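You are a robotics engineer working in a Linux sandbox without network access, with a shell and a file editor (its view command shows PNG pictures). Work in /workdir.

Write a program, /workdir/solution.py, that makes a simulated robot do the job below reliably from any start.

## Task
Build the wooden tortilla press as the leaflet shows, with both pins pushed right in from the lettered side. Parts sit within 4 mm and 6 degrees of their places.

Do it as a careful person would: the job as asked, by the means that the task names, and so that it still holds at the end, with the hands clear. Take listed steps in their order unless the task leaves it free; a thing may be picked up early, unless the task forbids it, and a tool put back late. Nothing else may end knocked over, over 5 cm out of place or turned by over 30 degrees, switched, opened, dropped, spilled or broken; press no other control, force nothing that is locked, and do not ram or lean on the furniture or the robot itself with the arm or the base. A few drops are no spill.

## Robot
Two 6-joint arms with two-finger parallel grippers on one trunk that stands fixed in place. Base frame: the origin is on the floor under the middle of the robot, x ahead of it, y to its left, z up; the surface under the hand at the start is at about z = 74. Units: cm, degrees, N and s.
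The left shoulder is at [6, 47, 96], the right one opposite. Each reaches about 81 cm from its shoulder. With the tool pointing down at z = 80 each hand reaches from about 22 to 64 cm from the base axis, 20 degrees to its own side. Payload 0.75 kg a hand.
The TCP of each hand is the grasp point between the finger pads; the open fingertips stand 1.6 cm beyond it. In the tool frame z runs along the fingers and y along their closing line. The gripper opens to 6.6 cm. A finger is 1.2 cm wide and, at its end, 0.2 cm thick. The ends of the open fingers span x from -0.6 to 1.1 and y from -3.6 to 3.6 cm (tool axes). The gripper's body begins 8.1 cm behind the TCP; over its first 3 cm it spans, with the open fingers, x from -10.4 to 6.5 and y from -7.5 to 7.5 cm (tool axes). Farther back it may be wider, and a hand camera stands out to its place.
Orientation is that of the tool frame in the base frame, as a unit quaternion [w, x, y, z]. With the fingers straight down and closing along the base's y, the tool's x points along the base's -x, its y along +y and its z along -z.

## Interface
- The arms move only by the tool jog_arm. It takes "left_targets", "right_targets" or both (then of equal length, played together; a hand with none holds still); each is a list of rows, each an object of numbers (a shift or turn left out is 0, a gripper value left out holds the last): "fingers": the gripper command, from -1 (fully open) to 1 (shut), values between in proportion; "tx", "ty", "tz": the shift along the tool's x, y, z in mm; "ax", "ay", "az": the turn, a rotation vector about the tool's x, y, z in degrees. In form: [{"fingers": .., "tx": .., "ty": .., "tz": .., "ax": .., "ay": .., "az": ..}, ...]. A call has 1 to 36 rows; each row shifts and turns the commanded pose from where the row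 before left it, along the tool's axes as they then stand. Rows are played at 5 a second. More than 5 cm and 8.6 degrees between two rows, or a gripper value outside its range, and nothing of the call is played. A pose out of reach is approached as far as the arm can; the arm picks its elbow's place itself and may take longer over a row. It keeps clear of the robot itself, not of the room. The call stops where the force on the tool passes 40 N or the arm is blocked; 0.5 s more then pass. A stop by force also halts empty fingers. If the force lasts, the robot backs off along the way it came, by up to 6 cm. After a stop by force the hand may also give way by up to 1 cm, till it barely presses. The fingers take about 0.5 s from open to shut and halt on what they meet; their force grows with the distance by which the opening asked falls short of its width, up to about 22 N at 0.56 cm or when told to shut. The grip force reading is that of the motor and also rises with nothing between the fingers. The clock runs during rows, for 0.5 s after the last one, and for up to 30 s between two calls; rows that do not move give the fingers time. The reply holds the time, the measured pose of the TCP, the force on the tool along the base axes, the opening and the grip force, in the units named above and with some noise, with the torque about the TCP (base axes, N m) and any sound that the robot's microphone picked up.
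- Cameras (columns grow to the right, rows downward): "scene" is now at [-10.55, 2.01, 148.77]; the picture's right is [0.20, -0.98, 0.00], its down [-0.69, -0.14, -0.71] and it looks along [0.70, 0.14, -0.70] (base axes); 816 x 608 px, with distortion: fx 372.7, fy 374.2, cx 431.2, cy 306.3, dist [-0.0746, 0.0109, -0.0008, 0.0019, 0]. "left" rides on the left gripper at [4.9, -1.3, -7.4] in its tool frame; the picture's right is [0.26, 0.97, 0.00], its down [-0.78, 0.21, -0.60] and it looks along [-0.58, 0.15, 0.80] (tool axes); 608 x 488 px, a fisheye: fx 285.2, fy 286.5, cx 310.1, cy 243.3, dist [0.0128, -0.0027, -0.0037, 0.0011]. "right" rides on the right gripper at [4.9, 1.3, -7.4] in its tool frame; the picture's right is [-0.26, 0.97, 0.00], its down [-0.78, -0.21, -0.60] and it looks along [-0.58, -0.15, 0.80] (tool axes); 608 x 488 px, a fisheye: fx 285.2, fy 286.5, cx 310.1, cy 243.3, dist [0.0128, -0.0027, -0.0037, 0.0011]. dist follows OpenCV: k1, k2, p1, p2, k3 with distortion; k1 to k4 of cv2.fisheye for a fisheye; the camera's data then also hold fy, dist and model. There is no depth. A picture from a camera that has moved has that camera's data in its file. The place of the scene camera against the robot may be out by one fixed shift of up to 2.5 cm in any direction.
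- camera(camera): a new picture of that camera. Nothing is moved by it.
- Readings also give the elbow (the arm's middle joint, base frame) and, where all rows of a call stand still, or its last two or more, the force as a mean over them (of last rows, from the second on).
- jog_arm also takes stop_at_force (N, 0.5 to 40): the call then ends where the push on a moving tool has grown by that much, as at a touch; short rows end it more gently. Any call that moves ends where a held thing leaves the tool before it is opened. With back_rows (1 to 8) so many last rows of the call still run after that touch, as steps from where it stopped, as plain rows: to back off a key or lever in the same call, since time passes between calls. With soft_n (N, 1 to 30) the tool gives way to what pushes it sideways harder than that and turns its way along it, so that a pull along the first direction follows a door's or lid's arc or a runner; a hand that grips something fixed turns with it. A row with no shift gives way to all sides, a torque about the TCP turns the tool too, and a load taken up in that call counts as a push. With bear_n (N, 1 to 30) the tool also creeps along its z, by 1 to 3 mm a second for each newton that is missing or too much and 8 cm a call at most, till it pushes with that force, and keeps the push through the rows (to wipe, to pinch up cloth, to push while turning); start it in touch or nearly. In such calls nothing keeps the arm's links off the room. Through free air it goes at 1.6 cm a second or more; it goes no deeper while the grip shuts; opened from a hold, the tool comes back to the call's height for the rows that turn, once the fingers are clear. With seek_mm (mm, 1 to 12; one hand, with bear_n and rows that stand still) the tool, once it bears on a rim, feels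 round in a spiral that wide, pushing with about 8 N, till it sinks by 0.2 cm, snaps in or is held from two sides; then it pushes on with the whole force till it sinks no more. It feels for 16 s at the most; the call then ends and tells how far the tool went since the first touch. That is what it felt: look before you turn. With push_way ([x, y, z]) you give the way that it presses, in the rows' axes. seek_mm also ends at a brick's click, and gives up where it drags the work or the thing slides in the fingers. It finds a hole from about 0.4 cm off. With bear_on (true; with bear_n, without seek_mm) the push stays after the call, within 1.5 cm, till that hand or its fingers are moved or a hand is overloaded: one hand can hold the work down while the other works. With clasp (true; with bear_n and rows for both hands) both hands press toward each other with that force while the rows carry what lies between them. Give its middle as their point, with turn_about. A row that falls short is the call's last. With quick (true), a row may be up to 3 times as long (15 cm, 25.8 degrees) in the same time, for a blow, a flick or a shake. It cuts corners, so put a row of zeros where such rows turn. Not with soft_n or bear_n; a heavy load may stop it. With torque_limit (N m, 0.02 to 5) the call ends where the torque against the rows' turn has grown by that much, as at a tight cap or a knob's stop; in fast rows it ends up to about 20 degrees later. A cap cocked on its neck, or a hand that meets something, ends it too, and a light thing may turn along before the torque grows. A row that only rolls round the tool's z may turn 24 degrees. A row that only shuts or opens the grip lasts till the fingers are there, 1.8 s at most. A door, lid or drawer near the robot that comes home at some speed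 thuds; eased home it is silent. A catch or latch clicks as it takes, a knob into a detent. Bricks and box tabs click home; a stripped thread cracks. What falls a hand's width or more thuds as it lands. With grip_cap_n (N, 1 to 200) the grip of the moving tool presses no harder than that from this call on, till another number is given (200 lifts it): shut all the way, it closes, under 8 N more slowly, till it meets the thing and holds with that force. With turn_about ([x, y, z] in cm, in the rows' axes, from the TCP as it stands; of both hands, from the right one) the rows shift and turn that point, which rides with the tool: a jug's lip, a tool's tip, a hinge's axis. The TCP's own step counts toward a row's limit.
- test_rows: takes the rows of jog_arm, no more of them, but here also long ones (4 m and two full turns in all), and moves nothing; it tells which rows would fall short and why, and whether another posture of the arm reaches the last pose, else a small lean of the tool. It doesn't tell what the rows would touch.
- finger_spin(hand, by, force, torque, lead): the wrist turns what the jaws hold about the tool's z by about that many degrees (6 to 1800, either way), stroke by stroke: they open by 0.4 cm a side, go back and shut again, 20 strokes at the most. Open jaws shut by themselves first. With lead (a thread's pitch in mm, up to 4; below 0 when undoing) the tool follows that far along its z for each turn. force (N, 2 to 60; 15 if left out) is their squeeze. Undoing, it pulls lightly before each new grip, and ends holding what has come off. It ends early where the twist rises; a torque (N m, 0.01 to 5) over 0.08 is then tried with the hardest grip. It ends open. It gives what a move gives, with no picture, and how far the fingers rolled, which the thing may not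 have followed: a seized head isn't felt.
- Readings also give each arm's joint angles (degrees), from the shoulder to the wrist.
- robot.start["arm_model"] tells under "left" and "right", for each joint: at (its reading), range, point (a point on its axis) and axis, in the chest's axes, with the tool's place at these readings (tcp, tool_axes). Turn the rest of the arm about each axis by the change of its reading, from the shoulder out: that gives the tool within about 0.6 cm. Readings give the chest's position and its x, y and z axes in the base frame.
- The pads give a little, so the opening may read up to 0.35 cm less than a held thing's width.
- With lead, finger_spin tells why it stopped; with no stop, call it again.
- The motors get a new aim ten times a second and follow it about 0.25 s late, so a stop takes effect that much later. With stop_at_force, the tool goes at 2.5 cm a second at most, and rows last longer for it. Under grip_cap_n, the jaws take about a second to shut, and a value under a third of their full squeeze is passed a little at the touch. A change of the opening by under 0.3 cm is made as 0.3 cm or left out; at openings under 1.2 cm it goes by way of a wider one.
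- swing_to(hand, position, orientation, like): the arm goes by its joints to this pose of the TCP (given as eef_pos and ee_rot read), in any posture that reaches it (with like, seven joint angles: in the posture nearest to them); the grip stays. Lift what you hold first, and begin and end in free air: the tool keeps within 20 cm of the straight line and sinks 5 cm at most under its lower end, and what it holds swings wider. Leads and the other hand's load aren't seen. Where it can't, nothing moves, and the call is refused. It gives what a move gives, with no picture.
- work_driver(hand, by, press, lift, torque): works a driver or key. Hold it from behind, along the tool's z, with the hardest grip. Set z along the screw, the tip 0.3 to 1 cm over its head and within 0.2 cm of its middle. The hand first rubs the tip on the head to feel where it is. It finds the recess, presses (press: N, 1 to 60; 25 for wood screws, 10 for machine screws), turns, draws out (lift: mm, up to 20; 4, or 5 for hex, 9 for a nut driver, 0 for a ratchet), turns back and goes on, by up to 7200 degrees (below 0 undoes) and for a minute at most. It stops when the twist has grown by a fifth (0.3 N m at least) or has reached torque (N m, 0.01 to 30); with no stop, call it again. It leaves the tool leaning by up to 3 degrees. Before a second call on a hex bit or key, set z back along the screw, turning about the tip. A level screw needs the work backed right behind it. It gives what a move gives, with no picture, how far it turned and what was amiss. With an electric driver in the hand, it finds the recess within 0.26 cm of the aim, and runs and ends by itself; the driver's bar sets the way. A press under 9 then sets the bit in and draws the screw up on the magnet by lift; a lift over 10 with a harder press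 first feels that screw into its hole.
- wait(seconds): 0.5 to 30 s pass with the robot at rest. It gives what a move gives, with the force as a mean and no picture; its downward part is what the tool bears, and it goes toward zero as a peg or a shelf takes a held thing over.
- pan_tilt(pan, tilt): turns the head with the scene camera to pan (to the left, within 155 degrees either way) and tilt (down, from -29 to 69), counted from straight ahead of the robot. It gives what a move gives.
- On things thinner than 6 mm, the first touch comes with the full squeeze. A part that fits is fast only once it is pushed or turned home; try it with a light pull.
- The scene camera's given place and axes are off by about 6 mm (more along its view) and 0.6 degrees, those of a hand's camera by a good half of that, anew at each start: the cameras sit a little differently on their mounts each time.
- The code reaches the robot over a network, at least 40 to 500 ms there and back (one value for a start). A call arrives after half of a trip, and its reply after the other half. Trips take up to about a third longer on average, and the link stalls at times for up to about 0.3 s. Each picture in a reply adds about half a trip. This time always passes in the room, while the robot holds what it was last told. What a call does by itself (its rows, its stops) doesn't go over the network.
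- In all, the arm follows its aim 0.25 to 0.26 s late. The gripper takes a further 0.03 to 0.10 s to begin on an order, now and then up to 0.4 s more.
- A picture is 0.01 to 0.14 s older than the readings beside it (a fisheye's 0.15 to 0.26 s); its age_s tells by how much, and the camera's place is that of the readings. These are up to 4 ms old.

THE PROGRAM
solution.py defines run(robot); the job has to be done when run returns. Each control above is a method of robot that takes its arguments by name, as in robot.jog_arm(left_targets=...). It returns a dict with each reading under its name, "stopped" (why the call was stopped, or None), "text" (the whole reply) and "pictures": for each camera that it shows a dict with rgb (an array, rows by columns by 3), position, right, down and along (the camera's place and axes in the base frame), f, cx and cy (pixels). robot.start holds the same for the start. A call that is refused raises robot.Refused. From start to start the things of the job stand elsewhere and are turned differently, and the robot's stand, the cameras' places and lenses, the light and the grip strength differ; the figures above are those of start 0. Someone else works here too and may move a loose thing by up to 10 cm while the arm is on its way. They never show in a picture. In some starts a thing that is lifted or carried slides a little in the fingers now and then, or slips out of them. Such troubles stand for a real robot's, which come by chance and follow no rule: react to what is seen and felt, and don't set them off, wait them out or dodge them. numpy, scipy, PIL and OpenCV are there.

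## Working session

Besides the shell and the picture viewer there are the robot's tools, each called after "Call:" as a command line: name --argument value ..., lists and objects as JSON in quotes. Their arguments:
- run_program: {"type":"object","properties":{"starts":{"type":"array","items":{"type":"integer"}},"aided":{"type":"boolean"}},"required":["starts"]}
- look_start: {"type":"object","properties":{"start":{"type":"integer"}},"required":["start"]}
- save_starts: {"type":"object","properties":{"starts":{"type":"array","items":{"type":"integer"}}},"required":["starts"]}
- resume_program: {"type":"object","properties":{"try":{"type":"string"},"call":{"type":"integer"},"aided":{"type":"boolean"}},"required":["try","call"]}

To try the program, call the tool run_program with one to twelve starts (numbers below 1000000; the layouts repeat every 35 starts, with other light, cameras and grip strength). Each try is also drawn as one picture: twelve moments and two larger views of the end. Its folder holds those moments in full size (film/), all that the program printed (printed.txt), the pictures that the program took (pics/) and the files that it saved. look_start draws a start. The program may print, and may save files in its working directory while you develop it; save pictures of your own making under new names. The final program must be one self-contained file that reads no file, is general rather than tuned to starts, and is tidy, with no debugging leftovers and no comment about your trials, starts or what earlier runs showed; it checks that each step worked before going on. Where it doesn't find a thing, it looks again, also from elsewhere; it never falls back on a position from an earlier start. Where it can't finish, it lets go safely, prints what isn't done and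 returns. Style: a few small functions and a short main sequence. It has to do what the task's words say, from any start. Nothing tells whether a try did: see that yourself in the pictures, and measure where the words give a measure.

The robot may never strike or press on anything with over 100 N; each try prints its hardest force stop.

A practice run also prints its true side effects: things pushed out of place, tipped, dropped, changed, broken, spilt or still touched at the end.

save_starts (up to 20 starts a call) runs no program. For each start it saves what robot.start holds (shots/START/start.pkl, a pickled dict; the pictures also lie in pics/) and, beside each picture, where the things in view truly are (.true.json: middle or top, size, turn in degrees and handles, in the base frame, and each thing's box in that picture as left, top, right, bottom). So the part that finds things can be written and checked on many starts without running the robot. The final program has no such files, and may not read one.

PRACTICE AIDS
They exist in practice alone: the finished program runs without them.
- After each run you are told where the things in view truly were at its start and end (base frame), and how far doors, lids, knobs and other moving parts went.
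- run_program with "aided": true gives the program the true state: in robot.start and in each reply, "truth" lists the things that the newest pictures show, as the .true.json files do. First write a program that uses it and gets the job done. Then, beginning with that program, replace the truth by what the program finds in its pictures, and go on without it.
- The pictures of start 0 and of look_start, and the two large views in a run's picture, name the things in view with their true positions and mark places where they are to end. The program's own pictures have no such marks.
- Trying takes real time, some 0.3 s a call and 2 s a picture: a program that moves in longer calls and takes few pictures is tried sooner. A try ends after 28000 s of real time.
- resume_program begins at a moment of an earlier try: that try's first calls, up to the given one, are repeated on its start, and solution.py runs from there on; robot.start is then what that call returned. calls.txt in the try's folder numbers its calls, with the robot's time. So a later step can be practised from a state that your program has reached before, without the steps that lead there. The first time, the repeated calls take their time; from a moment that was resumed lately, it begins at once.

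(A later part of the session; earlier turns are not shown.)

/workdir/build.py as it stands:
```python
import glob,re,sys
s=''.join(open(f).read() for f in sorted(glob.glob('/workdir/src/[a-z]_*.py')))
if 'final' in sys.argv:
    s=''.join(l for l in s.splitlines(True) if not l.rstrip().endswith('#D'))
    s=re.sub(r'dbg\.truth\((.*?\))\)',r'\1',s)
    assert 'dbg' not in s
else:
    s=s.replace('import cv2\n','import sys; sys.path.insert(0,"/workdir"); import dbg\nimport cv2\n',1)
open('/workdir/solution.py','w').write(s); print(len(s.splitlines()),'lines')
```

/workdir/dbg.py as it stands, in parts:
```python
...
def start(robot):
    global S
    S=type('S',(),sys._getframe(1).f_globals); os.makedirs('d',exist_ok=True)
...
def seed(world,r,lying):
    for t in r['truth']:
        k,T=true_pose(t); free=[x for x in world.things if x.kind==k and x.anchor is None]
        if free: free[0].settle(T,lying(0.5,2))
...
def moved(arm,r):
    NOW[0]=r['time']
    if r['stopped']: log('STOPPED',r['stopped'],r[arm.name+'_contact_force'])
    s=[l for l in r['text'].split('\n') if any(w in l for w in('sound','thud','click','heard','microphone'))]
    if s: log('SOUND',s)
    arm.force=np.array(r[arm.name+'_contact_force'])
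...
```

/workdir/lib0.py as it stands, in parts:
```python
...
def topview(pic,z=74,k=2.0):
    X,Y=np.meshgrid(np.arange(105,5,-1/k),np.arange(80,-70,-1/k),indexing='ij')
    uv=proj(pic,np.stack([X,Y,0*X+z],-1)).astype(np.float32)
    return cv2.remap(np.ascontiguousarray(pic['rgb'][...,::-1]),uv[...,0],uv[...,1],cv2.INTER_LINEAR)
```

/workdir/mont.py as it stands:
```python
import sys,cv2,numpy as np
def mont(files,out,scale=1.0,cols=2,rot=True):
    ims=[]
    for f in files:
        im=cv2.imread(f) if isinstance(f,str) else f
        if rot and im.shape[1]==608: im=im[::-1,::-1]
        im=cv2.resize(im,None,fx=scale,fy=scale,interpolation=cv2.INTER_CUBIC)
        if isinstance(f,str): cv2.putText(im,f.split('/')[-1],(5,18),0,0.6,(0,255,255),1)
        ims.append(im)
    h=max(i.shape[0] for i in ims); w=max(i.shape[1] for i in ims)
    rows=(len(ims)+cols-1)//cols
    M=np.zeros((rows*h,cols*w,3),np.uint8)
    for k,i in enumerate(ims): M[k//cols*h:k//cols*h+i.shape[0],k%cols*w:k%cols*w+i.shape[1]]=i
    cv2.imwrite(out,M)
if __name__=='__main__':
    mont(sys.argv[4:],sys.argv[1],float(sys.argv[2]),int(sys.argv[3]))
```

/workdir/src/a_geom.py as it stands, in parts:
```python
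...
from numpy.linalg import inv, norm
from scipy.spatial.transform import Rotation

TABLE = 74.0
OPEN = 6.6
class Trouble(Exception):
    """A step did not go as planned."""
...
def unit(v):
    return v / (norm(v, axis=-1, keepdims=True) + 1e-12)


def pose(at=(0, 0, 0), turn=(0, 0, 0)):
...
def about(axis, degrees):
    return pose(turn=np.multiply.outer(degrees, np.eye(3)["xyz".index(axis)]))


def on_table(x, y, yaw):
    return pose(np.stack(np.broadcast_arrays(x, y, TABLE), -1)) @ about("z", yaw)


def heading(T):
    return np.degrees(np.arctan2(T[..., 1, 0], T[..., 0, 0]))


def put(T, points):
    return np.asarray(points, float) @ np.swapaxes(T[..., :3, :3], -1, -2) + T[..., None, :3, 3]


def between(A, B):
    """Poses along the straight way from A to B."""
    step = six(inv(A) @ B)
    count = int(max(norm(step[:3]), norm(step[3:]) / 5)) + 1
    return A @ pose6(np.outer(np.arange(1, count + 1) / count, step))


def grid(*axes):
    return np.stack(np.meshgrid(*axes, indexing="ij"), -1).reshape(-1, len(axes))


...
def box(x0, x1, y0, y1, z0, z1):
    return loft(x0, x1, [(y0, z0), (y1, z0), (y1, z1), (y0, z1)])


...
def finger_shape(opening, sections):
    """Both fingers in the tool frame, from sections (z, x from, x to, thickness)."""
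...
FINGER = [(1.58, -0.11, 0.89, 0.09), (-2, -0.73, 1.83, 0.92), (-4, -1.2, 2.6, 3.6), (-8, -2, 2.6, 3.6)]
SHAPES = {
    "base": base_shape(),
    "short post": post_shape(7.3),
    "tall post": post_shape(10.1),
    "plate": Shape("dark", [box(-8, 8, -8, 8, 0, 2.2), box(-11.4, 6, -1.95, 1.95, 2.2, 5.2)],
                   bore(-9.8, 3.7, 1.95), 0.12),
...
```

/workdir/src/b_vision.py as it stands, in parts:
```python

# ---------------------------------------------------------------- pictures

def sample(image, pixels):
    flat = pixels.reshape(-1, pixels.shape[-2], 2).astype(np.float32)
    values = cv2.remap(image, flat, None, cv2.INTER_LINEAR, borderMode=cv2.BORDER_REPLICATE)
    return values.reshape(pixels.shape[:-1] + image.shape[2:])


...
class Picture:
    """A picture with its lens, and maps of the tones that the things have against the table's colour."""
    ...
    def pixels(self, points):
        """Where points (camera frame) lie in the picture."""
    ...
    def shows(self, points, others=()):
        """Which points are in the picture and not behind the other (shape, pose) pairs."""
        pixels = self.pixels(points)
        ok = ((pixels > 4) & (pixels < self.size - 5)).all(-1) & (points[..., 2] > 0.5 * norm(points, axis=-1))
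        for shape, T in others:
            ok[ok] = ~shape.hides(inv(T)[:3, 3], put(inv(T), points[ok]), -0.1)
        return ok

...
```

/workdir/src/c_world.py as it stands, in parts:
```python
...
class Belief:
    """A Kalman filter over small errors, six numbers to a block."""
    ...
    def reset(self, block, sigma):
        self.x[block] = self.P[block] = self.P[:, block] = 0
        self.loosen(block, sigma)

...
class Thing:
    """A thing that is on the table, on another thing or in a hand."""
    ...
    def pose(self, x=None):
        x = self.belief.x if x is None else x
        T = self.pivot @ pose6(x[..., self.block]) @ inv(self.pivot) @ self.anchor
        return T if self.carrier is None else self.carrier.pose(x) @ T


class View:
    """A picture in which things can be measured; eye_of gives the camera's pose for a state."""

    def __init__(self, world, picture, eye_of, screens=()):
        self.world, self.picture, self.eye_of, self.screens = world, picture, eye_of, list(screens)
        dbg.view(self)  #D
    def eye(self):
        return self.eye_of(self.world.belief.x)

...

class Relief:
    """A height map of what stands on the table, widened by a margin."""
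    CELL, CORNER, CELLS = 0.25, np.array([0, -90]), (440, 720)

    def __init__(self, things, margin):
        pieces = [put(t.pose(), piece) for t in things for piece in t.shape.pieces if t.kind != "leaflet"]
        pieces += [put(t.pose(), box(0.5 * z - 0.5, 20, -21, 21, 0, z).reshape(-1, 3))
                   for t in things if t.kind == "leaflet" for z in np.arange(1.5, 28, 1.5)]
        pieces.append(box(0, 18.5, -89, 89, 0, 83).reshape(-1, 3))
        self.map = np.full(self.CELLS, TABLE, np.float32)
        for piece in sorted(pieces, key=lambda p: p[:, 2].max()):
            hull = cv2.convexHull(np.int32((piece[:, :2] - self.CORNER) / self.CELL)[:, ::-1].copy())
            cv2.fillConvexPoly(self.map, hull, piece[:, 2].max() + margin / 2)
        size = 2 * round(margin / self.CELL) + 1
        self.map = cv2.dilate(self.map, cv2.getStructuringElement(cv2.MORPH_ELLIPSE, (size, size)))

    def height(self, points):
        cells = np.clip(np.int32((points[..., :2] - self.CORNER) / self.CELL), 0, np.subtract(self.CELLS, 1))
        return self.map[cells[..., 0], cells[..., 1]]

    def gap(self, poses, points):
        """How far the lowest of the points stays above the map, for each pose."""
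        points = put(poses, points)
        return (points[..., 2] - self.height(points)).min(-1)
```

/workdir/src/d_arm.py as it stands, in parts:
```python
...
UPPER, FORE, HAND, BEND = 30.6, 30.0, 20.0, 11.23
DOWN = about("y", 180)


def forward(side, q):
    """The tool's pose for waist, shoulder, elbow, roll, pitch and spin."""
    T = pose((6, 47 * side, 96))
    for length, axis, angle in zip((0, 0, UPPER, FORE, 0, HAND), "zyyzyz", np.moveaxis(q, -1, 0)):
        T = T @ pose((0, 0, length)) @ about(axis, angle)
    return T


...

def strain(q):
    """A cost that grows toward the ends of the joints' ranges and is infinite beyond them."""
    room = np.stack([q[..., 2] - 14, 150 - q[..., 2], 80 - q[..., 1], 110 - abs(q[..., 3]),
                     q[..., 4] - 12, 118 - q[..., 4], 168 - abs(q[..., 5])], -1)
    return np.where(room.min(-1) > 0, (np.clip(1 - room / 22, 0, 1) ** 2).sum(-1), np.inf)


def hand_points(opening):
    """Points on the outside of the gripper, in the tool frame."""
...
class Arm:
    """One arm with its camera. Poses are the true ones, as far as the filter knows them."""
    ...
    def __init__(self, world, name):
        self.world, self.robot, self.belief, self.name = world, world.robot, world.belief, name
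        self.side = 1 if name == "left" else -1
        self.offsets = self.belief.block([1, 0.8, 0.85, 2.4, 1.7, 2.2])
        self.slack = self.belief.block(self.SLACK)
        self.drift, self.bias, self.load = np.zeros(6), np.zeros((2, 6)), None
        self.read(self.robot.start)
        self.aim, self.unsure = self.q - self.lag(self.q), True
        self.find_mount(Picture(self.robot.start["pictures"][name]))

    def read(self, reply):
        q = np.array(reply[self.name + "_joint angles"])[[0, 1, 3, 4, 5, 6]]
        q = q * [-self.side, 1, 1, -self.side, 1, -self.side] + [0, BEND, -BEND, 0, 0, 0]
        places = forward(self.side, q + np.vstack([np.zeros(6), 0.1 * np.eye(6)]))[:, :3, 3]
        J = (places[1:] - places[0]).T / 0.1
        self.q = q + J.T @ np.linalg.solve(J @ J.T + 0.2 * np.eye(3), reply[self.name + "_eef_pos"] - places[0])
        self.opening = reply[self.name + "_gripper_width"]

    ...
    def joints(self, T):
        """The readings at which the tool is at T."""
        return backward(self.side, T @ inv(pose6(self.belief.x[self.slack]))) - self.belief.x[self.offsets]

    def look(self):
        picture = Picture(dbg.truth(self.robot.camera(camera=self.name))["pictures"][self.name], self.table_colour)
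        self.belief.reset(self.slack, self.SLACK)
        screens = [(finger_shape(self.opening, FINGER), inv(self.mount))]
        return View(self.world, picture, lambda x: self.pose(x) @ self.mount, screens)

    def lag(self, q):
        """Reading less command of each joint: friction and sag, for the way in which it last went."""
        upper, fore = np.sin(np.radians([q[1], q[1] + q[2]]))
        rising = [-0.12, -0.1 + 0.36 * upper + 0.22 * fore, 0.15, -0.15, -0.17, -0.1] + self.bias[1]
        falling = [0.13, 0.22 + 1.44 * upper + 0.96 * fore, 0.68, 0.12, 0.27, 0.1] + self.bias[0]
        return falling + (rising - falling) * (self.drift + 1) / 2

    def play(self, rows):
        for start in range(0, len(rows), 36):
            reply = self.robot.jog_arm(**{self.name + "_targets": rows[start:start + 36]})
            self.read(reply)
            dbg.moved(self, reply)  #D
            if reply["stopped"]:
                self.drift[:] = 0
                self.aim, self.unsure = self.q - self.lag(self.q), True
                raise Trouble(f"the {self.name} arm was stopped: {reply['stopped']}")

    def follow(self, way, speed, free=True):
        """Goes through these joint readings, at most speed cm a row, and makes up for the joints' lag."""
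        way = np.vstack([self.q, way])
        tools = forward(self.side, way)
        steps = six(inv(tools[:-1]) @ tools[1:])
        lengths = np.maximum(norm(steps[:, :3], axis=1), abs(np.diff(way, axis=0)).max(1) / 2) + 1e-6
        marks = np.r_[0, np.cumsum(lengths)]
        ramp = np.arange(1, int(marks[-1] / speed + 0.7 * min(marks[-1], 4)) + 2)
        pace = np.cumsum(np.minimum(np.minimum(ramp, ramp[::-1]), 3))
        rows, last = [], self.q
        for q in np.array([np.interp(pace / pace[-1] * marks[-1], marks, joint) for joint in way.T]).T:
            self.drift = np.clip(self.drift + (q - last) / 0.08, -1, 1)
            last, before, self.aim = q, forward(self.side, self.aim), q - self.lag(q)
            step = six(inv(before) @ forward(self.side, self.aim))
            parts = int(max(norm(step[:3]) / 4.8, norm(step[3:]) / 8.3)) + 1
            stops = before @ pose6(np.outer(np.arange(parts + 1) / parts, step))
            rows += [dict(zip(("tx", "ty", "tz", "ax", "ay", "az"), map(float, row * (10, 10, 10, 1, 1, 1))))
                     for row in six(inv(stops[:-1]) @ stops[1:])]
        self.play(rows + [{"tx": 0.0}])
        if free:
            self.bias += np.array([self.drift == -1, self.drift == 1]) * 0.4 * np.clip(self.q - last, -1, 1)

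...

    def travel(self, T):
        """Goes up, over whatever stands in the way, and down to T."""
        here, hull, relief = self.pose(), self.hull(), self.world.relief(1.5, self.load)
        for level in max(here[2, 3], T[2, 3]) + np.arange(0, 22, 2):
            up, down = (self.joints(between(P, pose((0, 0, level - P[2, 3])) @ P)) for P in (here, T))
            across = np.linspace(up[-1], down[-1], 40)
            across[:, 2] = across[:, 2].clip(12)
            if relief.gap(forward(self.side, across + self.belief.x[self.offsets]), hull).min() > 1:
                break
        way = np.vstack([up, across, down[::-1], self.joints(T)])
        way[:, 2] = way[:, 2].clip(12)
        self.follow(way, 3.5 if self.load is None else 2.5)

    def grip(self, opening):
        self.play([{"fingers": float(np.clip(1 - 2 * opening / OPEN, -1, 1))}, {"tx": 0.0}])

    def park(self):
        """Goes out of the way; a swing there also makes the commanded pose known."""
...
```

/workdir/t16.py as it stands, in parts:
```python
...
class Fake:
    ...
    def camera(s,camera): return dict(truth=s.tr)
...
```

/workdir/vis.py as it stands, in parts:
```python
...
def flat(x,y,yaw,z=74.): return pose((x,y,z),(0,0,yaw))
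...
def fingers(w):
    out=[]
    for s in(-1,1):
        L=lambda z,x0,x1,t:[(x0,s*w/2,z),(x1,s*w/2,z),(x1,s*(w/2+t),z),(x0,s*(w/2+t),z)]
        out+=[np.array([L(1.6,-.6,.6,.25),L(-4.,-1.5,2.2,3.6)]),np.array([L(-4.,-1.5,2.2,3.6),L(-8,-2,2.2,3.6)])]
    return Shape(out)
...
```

Call:
resume_program --try "010_start1" --call 141

```text
start 1: the program ran to its end; ended at 312 s after 18 calls; force stops 1, the hardest at 40 N; side effects: press plate is still touched; picture: runs/012_start1/film.png
truly, at the start (base frame, cm): wooden press base middle [44.5, -7.0, 75.4], turned -100.0 degrees; short wooden post middle [44.5, 13.1, 77.6], turned 62.0 degrees; short wooden post middle [37.5, 31.0, 77.6], turned 41.0 degrees; tall wooden post middle [29.7, -0.7, 79.0], turned -53.0 degrees; tall wooden post middle [34.0, -38.5, 79.0], turned -70.0 degrees; wooden press plate middle [59.4, 21.4, 76.6], turned -98.0 degrees; wooden press lever middle [62.5, -24.1, 75.3], turned 98.0 degrees; wooden pin middle [45.6, -28.8, 76.2], turned -92.0 degrees; wooden pin middle [45.3, -35.2, 76.2], turned -92.0 degrees; pin rest middle [45.6, -32.1, 75.0], turned -92.0 degrees
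truly, at the end (base frame, cm): wooden press base middle [44.6, -7.1, 75.4], turned -100.0 degrees; short wooden post middle [43.2, 3.2, 78.8], turned -100.0 degrees; short wooden post middle [49.5, 2.3, 78.8], turned -100.0 degrees; tall wooden post middle [39.7, -16.3, 80.2], turned -100.0 degrees; tall wooden post middle [45.9, -17.3, 80.2], turned -101.0 degrees; wooden press plate middle [60.4, 21.3, 87.0], turned -99.0 degrees; wooden press lever middle [62.5, -24.1, 75.3], turned 98.0 degrees; wooden pin middle [45.6, -28.8, 76.2], turned -92.0 degrees; wooden pin middle [45.3, -35.2, 76.2], turned -92.0 degrees; tortilla press leaflet middle [83.5, 1.3, 87.3], turned -94.0 degrees; pin rest middle [45.6, -32.1, 75.0], turned -92.0 degrees; husk tamale middle [38.0, -88.8, 76.8], turned -90.0 degrees
up 7x10 270.9 [57.7 20.9 79.1] [19.9, -5.2, -20.0] [57.5 55.9 69.5] 
wait 273.8 [57.8 20.9 79.2] [21.7, -5.7, -19.7] [57.4 55.8 69.6] 
wait 276.6 [57.9 20.9 79.4] [21.5, -5.8, -19.8] [57.3 55.7 69.6] 
wait 279.4 [57.9 20.9 79.6] [21.3, -6.1, -19.1] [57.1 55.7 69.6] 
up 15x3 282.3 [57.7 21.1 80.3] [1.9, -1.0, -2.7] [57.  54.3 72.2] stopped in row 10 (left hand): the force on the tool passed its limit at 40 N (the readings are from after the stop); the commanded pose is now the measured one
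wait 285.2 [57.6 21.1 80.2] [0.6, 0.2, -2.0] [57.1 54.3 72.1] 
in 5 287.0 [52.6 23.2 79.2] [12.2, -3.5, -10.7] [48.  74.8 65.2] 
up 5x10 288.9 [53.1 23.1 83.8] [3.0, -1.3, -12.0] [44.2 72.3 70.2] 
wait 291.7 [53.2 23.1 83.9] [3.1, -1.5, -10.4] [44.1 72.2 70.3] 
down 5x10 293.6 [53.1 23.2 81.1] [0.4, 0.8, -2.0] [45.7 75.1 65.1] 
in 6 295.6 [47.4 25.8 80.4] [10.2, -1.8, -10.9] [37.6 93.2 59.8] 
up 4x20 297.3 [48.1 25.7 88. ] [1.2, -0.4, -10.5] [30.4 89.  68.6] 
out 5 299.2 [53.  23.8 88.9] [-10.8, 2.6, -4.3] [37.9 73.5 72.8] 
out 5 301.0 [57.5 21.5 88.2] [-13.1, 3.4, -4.6] [49.7 52.9 79.2] 
out 5 302.9 [61.5 19.7 91.1] [-18.3, 5.0, 6.0] [66.1 15.1 93.5] 
down 3 304.5 [60.6 19.8 82.8] [20.5, -5.9, -8.4] [67.9 27.4 86. ] 
up 20x2 309.4 [61.2 19.7 88.6] [1.1, 0.3, -3.9] [70.2 11.7 95.3] 
wait 312.2 [61.1 19.8 88.4] [0.6, 0.7, -2.9] [70.2 12.1 95.3]
```

```bash
cd /workdir; python3 build.py; cat > t21.py <<'E'
import solution as S, lib0, numpy as np, cv2
from mont import mont
from numpy.linalg import inv
ims=[]
def outline(P):
    xs,ys=np.arange(21,110),np.arange(-75,80)
    pts=S.put(inv(P.pose),S.grid(xs,ys,[S.TABLE]))
    m=(S.sample(P.tones['table']+P.tones['paper'],P.pixels(pts))>0.6)&P.shows(pts)
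    m=cv2.morphologyEx(np.uint8(m).reshape(len(xs),-1),cv2.MORPH_OPEN,np.ones((3,3),np.uint8))
    return m
for n in range(35):
    st=lib0.start(n); P=S.Picture(st['pictures']['scene']); m=outline(P)
    tv=cv2.resize(lib0.topview(st['pictures']['scene'],k=2.),None,fx=1,fy=1)
    mm=cv2.resize(m[::-1,::-1],None,fx=2,fy=2,interpolation=0)[8:,:300]
    cs,_=cv2.findContours(np.ascontiguousarray(mm),cv2.RETR_LIST,cv2.CHAIN_APPROX_NONE)
    cv2.drawContours(tv,cs,-1,(0,255,0),1,offset=(2,0)); cv2.putText(tv,str(n),(4,16),0,.6,(0,255,255),2); ims.append(tv)
mont(ims,'v/m.png',1,6,False)
E
python3 t21.py
```

```text
843 lines
```

View /workdir/v/m.png

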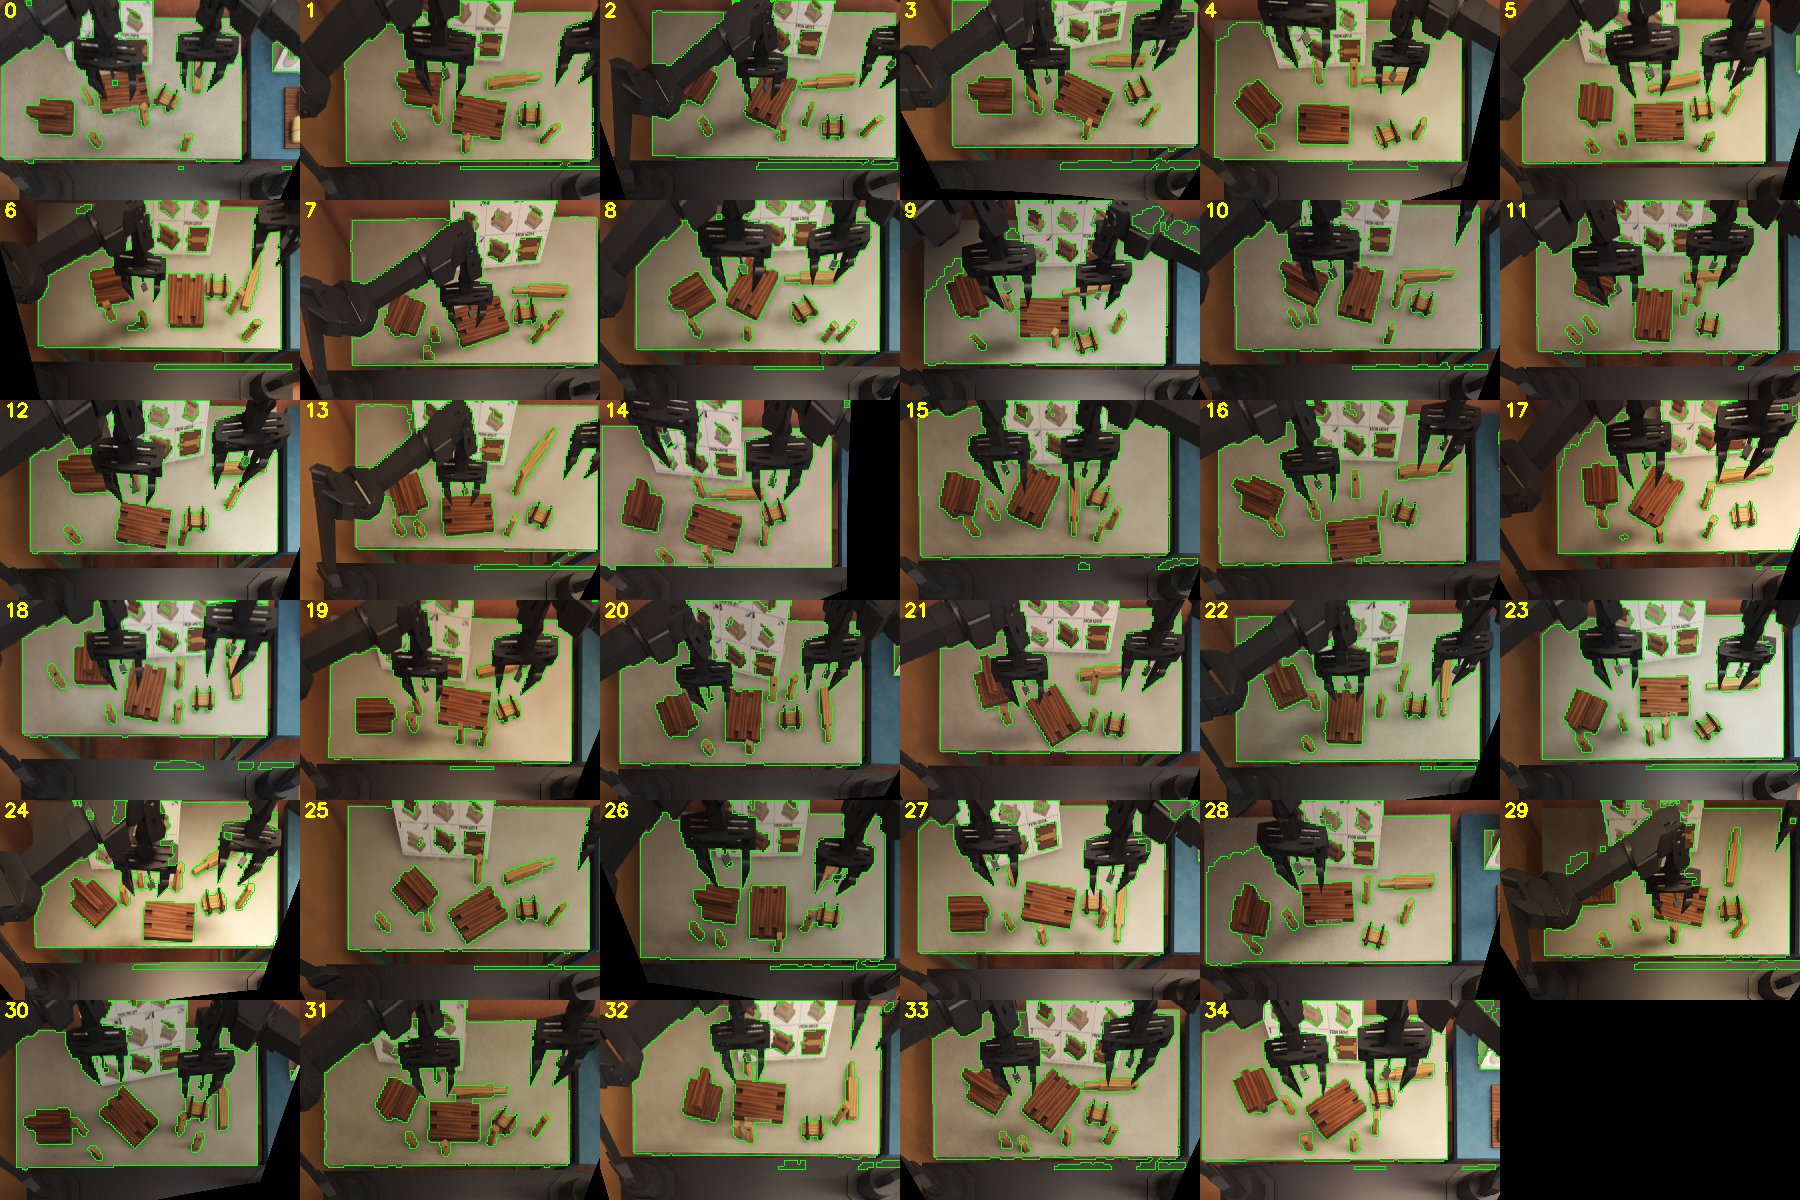

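```bash
cd /workdir; python3 - <<'E'
import re
def sub(f,a,b,n=1):
    s=open(f).read(); assert s.count(a)>=1,(f,a); open(f,'w').write(s.replace(a,b) if n==0 else s.replace(a,b,n))
A='src/a_geom.py'
sub(A,"from scipy.spatial.transform import Rotation\n","from scipy.ndimage import grey_erosion\nfrom scipy.spatial.transform import Rotation\n")
sub(A,'''def put(T, points):''','''def flat(T):
    return on_table(T[0, 3], T[1, 3], heading(T))


def put(T, points):''')
s=open(A).read()
s+='''MASS = {"plate": 0.46, "lever": 0.14, "tall post": 0.045, "short post": 0.035, "pin": 0.015}
'''
open(A,'w').write(s)

C='src/c_world.py'
s=open(C).read()
i=s.index('class Relief:'); j=s.index('    def height(self')
s=s[:i]+'''class Relief:
    """A height map of convex pieces on the table, widened by a margin."""
    CELL, CORNER, CELLS = 0.25, np.array([0, -90]), (440, 720)
    PLATFORM = box(0, 18.5, -89, 89, 0, 83).reshape(-1, 3)

    def __init__(self, pieces, margin):
        self.map = np.full(self.CELLS, TABLE, np.float32)
        for piece in sorted([self.PLATFORM, *pieces], key=lambda p: p[:, 2].max()):
            hull = cv2.convexHull(np.int32((piece[:, :2] - self.CORNER) / self.CELL)[:, ::-1].copy())
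            cv2.fillConvexPoly(self.map, hull, piece[:, 2].max() + margin / 2)
        size = 2 * round(margin / self.CELL) + 1
        self.map = cv2.dilate(self.map, cv2.getStructuringElement(cv2.MORPH_ELLIPSE, (size, size)))

'''+s[j:]
s=s.replace('''        return T if self.carrier is None else self.carrier.pose(x) @ T
''','''        return T if self.carrier is None else self.carrier.pose(x) @ T

    def pieces(self):
        """The room that the thing takes up, as convex pieces."""
        steps = [box(0.5 * z - 0.5, 20, -21, 21, 0, z).reshape(-1, 3) for z in np.arange(1.5, 28, 1.5)]
        T = self.pose()
        return [put(T, piece) for piece in (steps if self.kind == "leaflet" else self.shape.pieces)]
''')
open(C,'w').write(s)

D='src/d_arm.py'
sub(D,'''def strain(q):
    """A cost that grows toward the ends of the joints' ranges and is infinite beyond them."""
    room = np.stack([q[..., 2] - 14, 150 - q[..., 2], 80 - q[..., 1], 110 - abs(q[..., 3]),
                     q[..., 4] - 12, 118 - q[..., 4], 168 - abs(q[..., 5])], -1)
''','''def radii(q):
    """How far out the elbow, the wrist and the tool are."""
    _, shoulder, elbow, roll, pitch, _ = np.radians(np.moveaxis(q, -1, 0))
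    hand = np.sin(shoulder + elbow) * np.cos(pitch) + np.cos(shoulder + elbow) * np.sin(pitch) * np.cos(roll)
    return np.cumsum([UPPER * np.sin(shoulder), FORE * np.sin(shoulder + elbow), HAND * hand], 0)


def strain(q, mass=0.0):
    """A cost that grows toward the limits of the joints and of the shoulder's strength, and is infinite beyond."""
    elbow, wrist, tool = radii(q)
    moment = 0.9 * (elbow + wrist) + (0.4 + mass) * tool
    room = np.stack([q[..., 2] - 14, 150 - q[..., 2], 80 - q[..., 1], 110 - abs(q[..., 3]),
                     q[..., 4] - 12, 118 - q[..., 4], 168 - abs(q[..., 5]), 1.3 * (122 - moment)], -1)
''')
sub(D,'''DOWN = about("y", 180)
''','''LIMITS = np.array([[-170, -80, 12, -170, 5, -173], [170, 81, 160, 170, 124, 173]])
DOWN = about("y", 180)
''')
sub(D,'''np.zeros(6), np.zeros((2, 6)), None
''','''np.zeros(6), np.zeros((2, 6)), None
        self.mass = 0.0
''')
sub(D,'''        self.belief.reset(self.slack, self.SLACK)
        screens = [(finger_shape(self.opening, FINGER), inv(self.mount))]''','''        screens = [(finger_shape(min(self.opening + 0.55, OPEN), FINGER), inv(self.mount))]''')
sub(D,'''        return falling + (rising - falling) * (self.drift + 1) / 2
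''','''        elbow, _, tool = radii(q)
        sag = self.mass * np.array([0, 0.045 * tool, 0.05 * (tool - elbow), 0, 0, 0])
        return falling + (rising - falling) * (self.drift + 1) / 2 + sag
''')
sub(D,'''            self.read(reply)
            dbg.moved(self, reply)  #D
            if reply["stopped"]:
                self.drift[:] = 0
                self.aim, self.unsure = self.q - self.lag(self.q), True
''','''            self.read(reply)
            self.belief.reset(self.slack, self.SLACK)
            dbg.moved(self, reply)  #D
            if reply["stopped"]:
                self.aim, self.unsure = self.q, True
''')
sub(D,'''        way = np.vstack([self.q, way])
        tools''','''        way = np.vstack([self.q, way.clip(*LIMITS)])
        tools''')
sub(D,'''        if free:
            self.bias''','''        dbg.followed(self, last, free)  #D
        if abs(self.q - last).max() > 6:
            self.unsure = True
            raise Trouble(f"the {self.name} arm did not get there")
        if free:
            self.bias''')
s=open(D).read()
i=s.index('    def travel('); j=s.index('    def grip(')
s=s[:i]+'''    def travel(self, T):
        """Goes up, over whatever stands in the way, and down to T."""
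        here, hull, relief = self.pose(), self.hull(), self.world.relief(1.5, self.load)
        for level in np.arange(min(here[2, 3], T[2, 3]), 120, 1.5):
            up, down = (self.joints(between(P, pose((0, 0, max(level - P[2, 3], 0))) @ P)) for P in (here, T))
            across = np.linspace(up[-1], down[-1], 40).clip(*LIMITS)
            if relief.gap(forward(self.side, across + self.belief.x[self.offsets]), hull).min() > 1:
                break
        self.follow(np.vstack([up, across, down[::-1], self.joints(T)]), 3.5 if self.load is None else 2.5)

'''+s[j:]
open(D,'w').write(s)
E
cat > src/f_plan.py <<'E'


# ---------------------------------------------------------------- choosing hands, grasps and places

def grasps(centres, yaws, leans=range(-50, 51, 5)):
    """Tool poses on a thing that put the pads at a centre: every centre with every yaw and lean."""
    centre, yaw, lean = grid(range(len(centres)), yaws, leans).T
    return pose(np.array(centres)[centre]) @ about("z", yaw) @ about("y", lean) @ DOWN @ pose((-0.4, 0, 0))


LIFTS = {
    "short post": grasps([(0, 0, 6.2)], [0, 90]),
    "tall post": grasps([(0, 0, 9.0)], [0, 90]),
    "plate": grasps([(-0.7, 0, 4.3)], [0, 180]),
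    "lever": grasps([(1.9, 0, 2.0)], [0, 180]),
    "pin": grasps([(-1.4, 0, 0.7)], [0, 180]),
}
DRAGS = {
    "base": grasps([(x, 0, 3.2) for x in (-10.6, 10.6)], [0, 180], range(-30, 31, 15)),
    "plate": grasps([(x, 0, 4.3) for x in (-7, -1, 4)], [0, 180], range(-40, 41, 20)),
    "lever": grasps([(x, 0, 2.0) for x in (-4, 3, 10)], [0, 180], range(-40, 41, 20)),
}
ALIKE = {"short post": about("z", [0, 180]), "tall post": about("z", [0, 180]), "plate": about("z", [0]),
         "lever": about("z", [0]), "pin": about("x", range(-45, 46, 15))}


def width_in(grasp, kind):
    """How wide a thing is between the fingers."""
    if kind.endswith("post"):
        return 2.2 if abs(grasp[1, 1]) > 0.7 else 3.2
    return 2.2 if kind == "pin" else 3.9


def effort(arm, tools, mass=0.0, reliefs=(), opening=OPEN):
    """The cost of having the tool at these poses; infinite where it can't be done."""
    slant = 1 + tools[..., 2, 2]
    cost = strain(arm.joints(tools), mass) + 3 * slant ** 2 + 0.5 * slant
    for relief, penalty in zip(reliefs, (np.inf, 0.5)):
        ok = np.isfinite(cost)
        cost[ok] += np.where(relief.gap(tools[ok], hand_points(opening)) < 0.1, penalty, 0)
    return cost


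class Seat:
    """A place in the press: the part's pose in the base's frame, the way out, and where it must meet an opening."""

    def __init__(self, name, kind, side, at, out, gates, before):
        self.name, self.kind, self.side, self.at, self.gates, self.part = name, kind, side, at, gates, None
        self.out, self.outside = np.array(out, float), pose(np.multiply(out, gates[0] + 1))
        self.tools = at @ ALIKE[kind][:, None] @ LIFTS[kind]
        stand = on_table(50, 0, 0)
        relief = Relief([put(stand @ s.at, piece) for s in before for piece in SHAPES[s.kind].pieces], 0.25)
        clear = relief.gap(stand @ self.tools, hand_points(width_in(LIFTS[kind][0], kind) + 1)) > 0.1
        behind = {"plate": (1, 0, 0), "lever": (-1, 0, 0)}.get(kind, out)
        self.cost = np.where(clear, 1 - unit(np.cross(self.tools[..., :3, 1], (0, 0, -1))) @ behind, np.inf)

    def place_cost(self, arm, site, some=np.s_[:, :]):
        """The cost of each way of putting the part in, with the base at the site."""
        return self.cost[some] + sum(effort(arm, site @ shift @ self.tools[some], MASS[self.kind])
                                     for shift in (np.eye(4), self.outside))

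    def run_in(self):
        """The room that the part needs on its way in, in the base's frame."""
        corners = put(self.at, SHAPES[self.kind].corners)
        return np.vstack([corners, put(self.outside, corners)])


def make_seats():
    """The leaflet's steps; the pins come from the lettered side, which is the base's -y."""
    posts = [(f"{kind} {n}", kind, -end, pose((9.8 * end, y, 1.2)), (end, 0, 0), [3.8])
             for kind, end in (("short post", -1), ("tall post", 1)) for n, y in ((1, 3.15), (2, -3.15))]
    pins = [(f"pin {n}", "pin", -1, pose((x, -4.25, z), (0, 0, 90)), (0, -1, 0), [9, 6.8, 2.7])
            for n, x, z in ((1, -9.8, 6.5), (2, 9.8, 9.3))]
    plate = "plate", "plate", 1, pose((0, 0, 2.8)), (0, 0, 1), [8.5, 5.7, 3.5]
    lever = "lever", "lever", -1, pose((-1.55, 0, 8.0)), (0, 0, 1), [3.3]
    seats = []
    for step in *posts, plate, pins[0], lever, pins[1]:
        seats.append(Seat(*step, seats))
    return seats


def pick_cost(world, arm, thing, poses, holds):
    """The cost of lifting a thing at these poses, for each of its alike poses and each hold."""
    tools = poses[..., None, None, :, :] @ ALIKE[thing.kind][:, None] @ holds
    opening, reliefs = width_in(LIFTS[thing.kind][0], thing.kind) + 2, world.reliefs(thing)
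    return sum(effort(arm, shift @ tools, MASS[thing.kind], reliefs, opening) for shift in pose([(0, 0, 0), (0, 0, 4)]))


def choose(world, thing, seat):
    """The cheapest way to bring a thing to a seat: cost, arm, grasp, and the tool's pose at the seat."""
    ways = []
    for arm in world.arms:
        pick = pick_cost(world, arm, thing, thing.pose(), LIFTS[thing.kind])
        place = seat.place_cost(arm, world.base.pose())
        hold = (pick.min(0) + place.min(0)).argmin()
        grasp = ALIKE[thing.kind][pick[:, hold].argmin()] @ LIFTS[thing.kind][hold]
        goal = seat.tools[place[:, hold].argmin(), hold] @ inv(grasp)
        ways.append((pick[:, hold].min() + place[:, hold].min(), arm, grasp, goal))
    return min(ways, key=lambda way: way[0])


def readiness(world, thing, poses):
    """For each pose of a part, the cost of bringing it from there to its seat."""
    seat = next(s for s in world.seats if s.kind == thing.kind and s.part is None)
    costs = []
    for arm in world.arms:
        place = seat.place_cost(arm, world.site).min(0)
        best = np.argsort(place)[:6]
        if np.isfinite(place[best[0]]):
            costs.append((pick_cost(world, arm, thing, poses, LIFTS[thing.kind][best]).min(1) + place[best]).min(1))
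    return np.min(costs + [np.full(len(poses), np.inf)], 0)


def site_cost(world, poses):
    """For each pose of the base, the cost of the steps that remain."""
    cost, fixed = np.zeros(len(poses)), Relief(pieces_of(world.fixed()), 1.5)
    for seat in sorted((s for s in world.seats if s.part is None), key=lambda s: s.kind != "plate"):
        arm, ok = world.arms[seat.side < 0], np.isfinite(cost)
        usable = np.isfinite(seat.cost) & (seat.cost < 1.5) & (np.arange(seat.cost.shape[1]) % 21 % 2 == 0)
        ways = seat.place_cost(arm, poses[ok, None], usable)
        for pin in world.loose("pin")[:seat.kind == "pin"]:
            ways += pick_cost(world, arm, pin, pin.pose(), LIFTS["pin"]).min(0)[np.nonzero(usable)[1]].clip(0, 5)
        blocked = fixed.gap(poses[ok], seat.run_in()) < 0
        cost[ok] += np.where(blocked, np.inf, ways.min(1, initial=np.inf)) * (0.5 if "post" in seat.kind else 1)
    return cost


def footprint(thing):
    """Points a little above the table that cover what the thing stands on."""
    low, high = thing.shape.corners.min(0), thing.shape.corners.max(0)
    return grid(*(np.linspace(a, b, int((b - a) / 2.5) + 2) for a, b in zip(low[:2], high[:2])), [0.5])


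def spots_round(thing):
    """A grid of shifts and turns of a thing on the table, with its present pose in the middle."""
    T, shifts = thing.pose(), np.arange(-28, 29, 2)
    steps = grid(shifts, shifts, np.arange(-195, 196, 15))
    return on_table(*(steps + (T[0, 3], T[1, 3], heading(T))).T).reshape(29, 29, 27, 4, 4)


def covers(poses, points, pieces, margin):
    return Relief(pieces, margin).gap(poses, points) < 0


def stands_safely(world, thing, poses):
    """Whether a thing's middle part is well inside the table's edges."""
    points = put(poses, 0.4 * footprint(thing))[..., :2]
    return ((points > world.table[0] + 2.5) & (points < world.table[1] - 2.5)).all((-1, -2))


def rest_cost(world, thing, poses, keep_out):
    """The cost of leaving a thing at each of these poses."""
    points, hard = footprint(thing), pieces_of(world.obstacles(thing))
    ok = stands_safely(world, thing, poses) & ~covers(poses, points, hard, 1) & ~covers(poses, points, keep_out, 2)
    cost = np.full(ok.shape, np.inf)
    cost[ok] = site_cost(world, poses[ok]) if thing is world.base else readiness(world, thing, poses[ok]).clip(0, 9)
    cost[ok] += 0.5 * covers(poses[ok], points, hard, 3)
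    return cost + (0 if thing is world.base else covers(poses, points, world.work_room(), 3))


STEP_COST = 0.03 * norm(grid(*[[-1, 0, 1]] * 3) * (1, 1, 1.5), axis=1).reshape(3, 3, 3)


def spread(total, cost):
    """The least costs of reaching each node of a grid, from initial costs and the cost of passing a node."""
    for _ in range(80):
        before, total = total, np.minimum(total, grey_erosion(total, structure=-STEP_COST, mode="nearest") + cost)
        if (total == before).all():
            break
    return total


def trace_back(total, node):
    route, padded = [node], np.pad(total, 1, constant_values=np.inf)
    while total[node] > 0:
        near = padded[tuple(slice(i, i + 3) for i in node)] + np.where(STEP_COST > 0, STEP_COST, np.inf)
        node = tuple(np.add(node, np.unravel_index(near.argmin(), near.shape)) - 1)
        route.append(node)
    return route[::-1]


def passing_cost(world, thing, spots):
    """The cost of sliding a thing through each pose; lighter parts can be cleared away first."""
    points, hard = footprint(thing), world.obstacles(thing)
    cost = np.where(stands_safely(world, thing, spots), 0.0, 3)
    cost += 4 * covers(spots, points, pieces_of(hard), 0.25) + 0.5 * covers(spots, points, pieces_of(hard), 1.5)
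    for other in world.loose():
        if other is not thing and other not in hard:
            cost += (0.05 if "post" in other.kind else 0.25) * covers(spots, points, other.pieces(), 1.5)
    return cost


def plan_drag(world, thing, keep_out):
    """The next drag toward the best spot for a thing: arm, grasp and route. None if it lies well as it is."""
    spots, here = spots_round(thing), (14, 14, 13)
    rest, passing = rest_cost(world, thing, spots, keep_out), passing_cost(world, thing, spots)
    onward = np.minimum(rest, 0.7 + spread(rest, passing))
    if not np.isfinite(onward[here]):
        raise Trouble(f"there is no good place for the {thing.kind}")
    dbg.log("plan", thing.kind, "here", rest[here], "best", rest.min(), "onward", onward[here])  #D
    if rest[here] < onward[here] + 0.3:
        return None
    start, reliefs = np.full(rest.shape, np.inf), world.reliefs(thing)
    start[here], best = 0, (np.inf, None, None, None)
    for arm in world.arms:
        first = effort(arm, thing.pose() @ DRAGS[thing.kind], 0, reliefs, 5.5)
        for i in np.argsort(first)[:min(6, np.isfinite(first).sum())]:
            holding = effort(arm, spots @ DRAGS[thing.kind][i], 0, [world.relief(0.5, *world.loose())], 4)
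            total = spread(start, passing + 0.03 * holding)
            total_on = np.where(onward < onward[here] - 0.15, total + onward + 0.3 * first[i], np.inf)
            if total_on.min() < best[0]:
                end = np.unravel_index(total_on.argmin(), total.shape)
                best = total_on.min(), arm, DRAGS[thing.kind][i], np.array([spots[n] for n in trace_back(total, end)])
    if thing is world.base:
        world.site = spots[np.unravel_index((rest + spread(start, passing)).argmin(), rest.shape)]
    return best[1:]


def plan_hop(world, thing, keep_out):
    """How to lift a small part to a better spot: arm, grasp and that spot."""
    spots = spots_round(thing)[::2, ::2, 1:-2:2].reshape(-1, 4, 4)
    rest = rest_cost(world, thing, spots, keep_out + pieces_of(t for t in world.loose() if t is not thing))
    best = (np.inf,)
    for arm in world.arms:
        pick = pick_cost(world, arm, thing, thing.pose(), LIFTS[thing.kind])
        for i in np.argsort(pick, None)[:4]:
            alike, hold = np.unravel_index(i, pick.shape)
            grasp = ALIKE[thing.kind][alike] @ LIFTS[thing.kind][hold]
            cost = pick[alike, hold] + rest + 2 * effort(arm, spots @ grasp, 0, world.reliefs(thing), 4.5)
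            cost += 0.01 * norm(spots[:, :3, 3] - thing.pose()[:3, 3], axis=1)
            if cost.min() < best[0]:
                best = cost.min(), arm, grasp, spots[cost.argmin()]
    if not best[1:]:
        raise Trouble(f"the {thing.kind} can't be moved to a better place")
    return best[1:]


def plan_rake(world, thing):
    """Where to hook shut fingers over the far edge of a bar that is out of reach: arm, first and last tool pose."""
    top, ends = (5.2, (-9, 4)) if thing.kind == "plate" else (2.4, (-11, 11))
    points = put(thing.pose(), grid(np.linspace(*ends, 12), [0], [top - 1.1]))
    across, best = thing.pose()[:3, 1], (np.inf,)
    for arm in world.arms:
        outward = unit((points - (6, 47 * arm.side, 0)) * (1, 1, 0))
        tips = pose(points + 3.2 * np.sign(outward @ across)[:, None] * across)
        facing = about("z", np.degrees(np.arctan2(outward[:, 1], outward[:, 0])))
        first = tips @ facing @ about("y", [[-25], [-35], [-45]]) @ DOWN @ pose((-0.4, 0, -1.58))
        last = pose(-7 * outward) @ first
        cost = sum(effort(arm, tools, 0, world.reliefs(thing), 0) for tools in (first, last))
        if cost.min() < best[0]:
            i = np.unravel_index(cost.argmin(), cost.shape)
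            best = cost[i], arm, first[i], last[i]
    if not best[1:]:
        raise Trouble(f"the {thing.kind} is out of reach")
    return best[1:]
E
cat > src/e_survey.py <<'E'


# ---------------------------------------------------------------- the table as a whole

def pieces_of(things):
    return [piece for thing in things for piece in thing.pieces()]


def find_table(picture):
    """The nearest and the farthest corner of the table top."""
    xs, ys = np.arange(20, 110), np.arange(-80, 85)
    points = put(inv(picture.pose), grid(xs, ys, [TABLE]))
    grey = sample(picture.tones["table"] + picture.tones["paper"], picture.pixels(points)) > 0.6
    grey = cv2.morphologyEx(np.uint8(grey & picture.shows(points)).reshape(len(xs), -1), cv2.MORPH_OPEN, np.ones((4, 4)))
    patches = cv2.connectedComponentsWithStats(grey)[2][1:]
    y, x, width, depth, _ = patches[patches[:, 4].argmax()]
    return np.array([[xs[x], ys[y]], [xs[x] + depth, ys[y] + width]])


class World:
    RANK = {"base": 3, "plate": 2, "lever": 2, "tall post": 1, "short post": 1}

    def __init__(self, robot):
        self.robot, self.belief, self.seats = robot, Belief(), make_seats()
        self.arms = [Arm(self, "left"), Arm(self, "right")]
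        self.things = [Thing(self.belief, kind) for kind in (
            "base", "leaflet", "pin rest", "plate", "lever", *["tall post", "short post", "pin"] * 2)]
        self.base, self.site, self.table = self.things[0], None, None

    def known(self):
        return [t for t in self.things if t.anchor is not None]

    def loose(self, kind=None):
        """The parts of a kind that lie on the table; without a kind, all that may be cleared away."""
        return [t for t in self.known() if t.carrier is None and (t.kind == kind if kind else t.kind in self.RANK)]

    def fixed(self):
        return [t for t in self.known() if t.carrier is None and t.kind not in self.RANK]

    def obstacles(self, thing):
        """What must not be moved to make way for a thing."""
        return [t for t in self.known() if t is not thing and t.carrier is None
                and self.RANK.get(t.kind, 9) >= self.RANK.get(thing.kind, 0)]

    def work_room(self):
        return [put(self.site, box(*sides, 0, 3).reshape(-1, 3)) for sides in ((-12, 12, -8.5, 8.5), (-17, 17, -5, 5))]

    def relief(self, margin, *without):
        return Relief(pieces_of(t for t in self.known() if t not in without), margin)

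    def reliefs(self, *without):
        return [self.relief(margin, *without) for margin in (0.25, 1.5)]

    def survey(self):
        for arm in self.arms:
            arm.park()
        reply = self.robot.camera(camera="scene")
        self.table = find_table(Picture(reply["pictures"]["scene"]))
        dbg.seed(self, reply, lying)
        self.site = self.base.pose()
E
```

```text
(no output)
```

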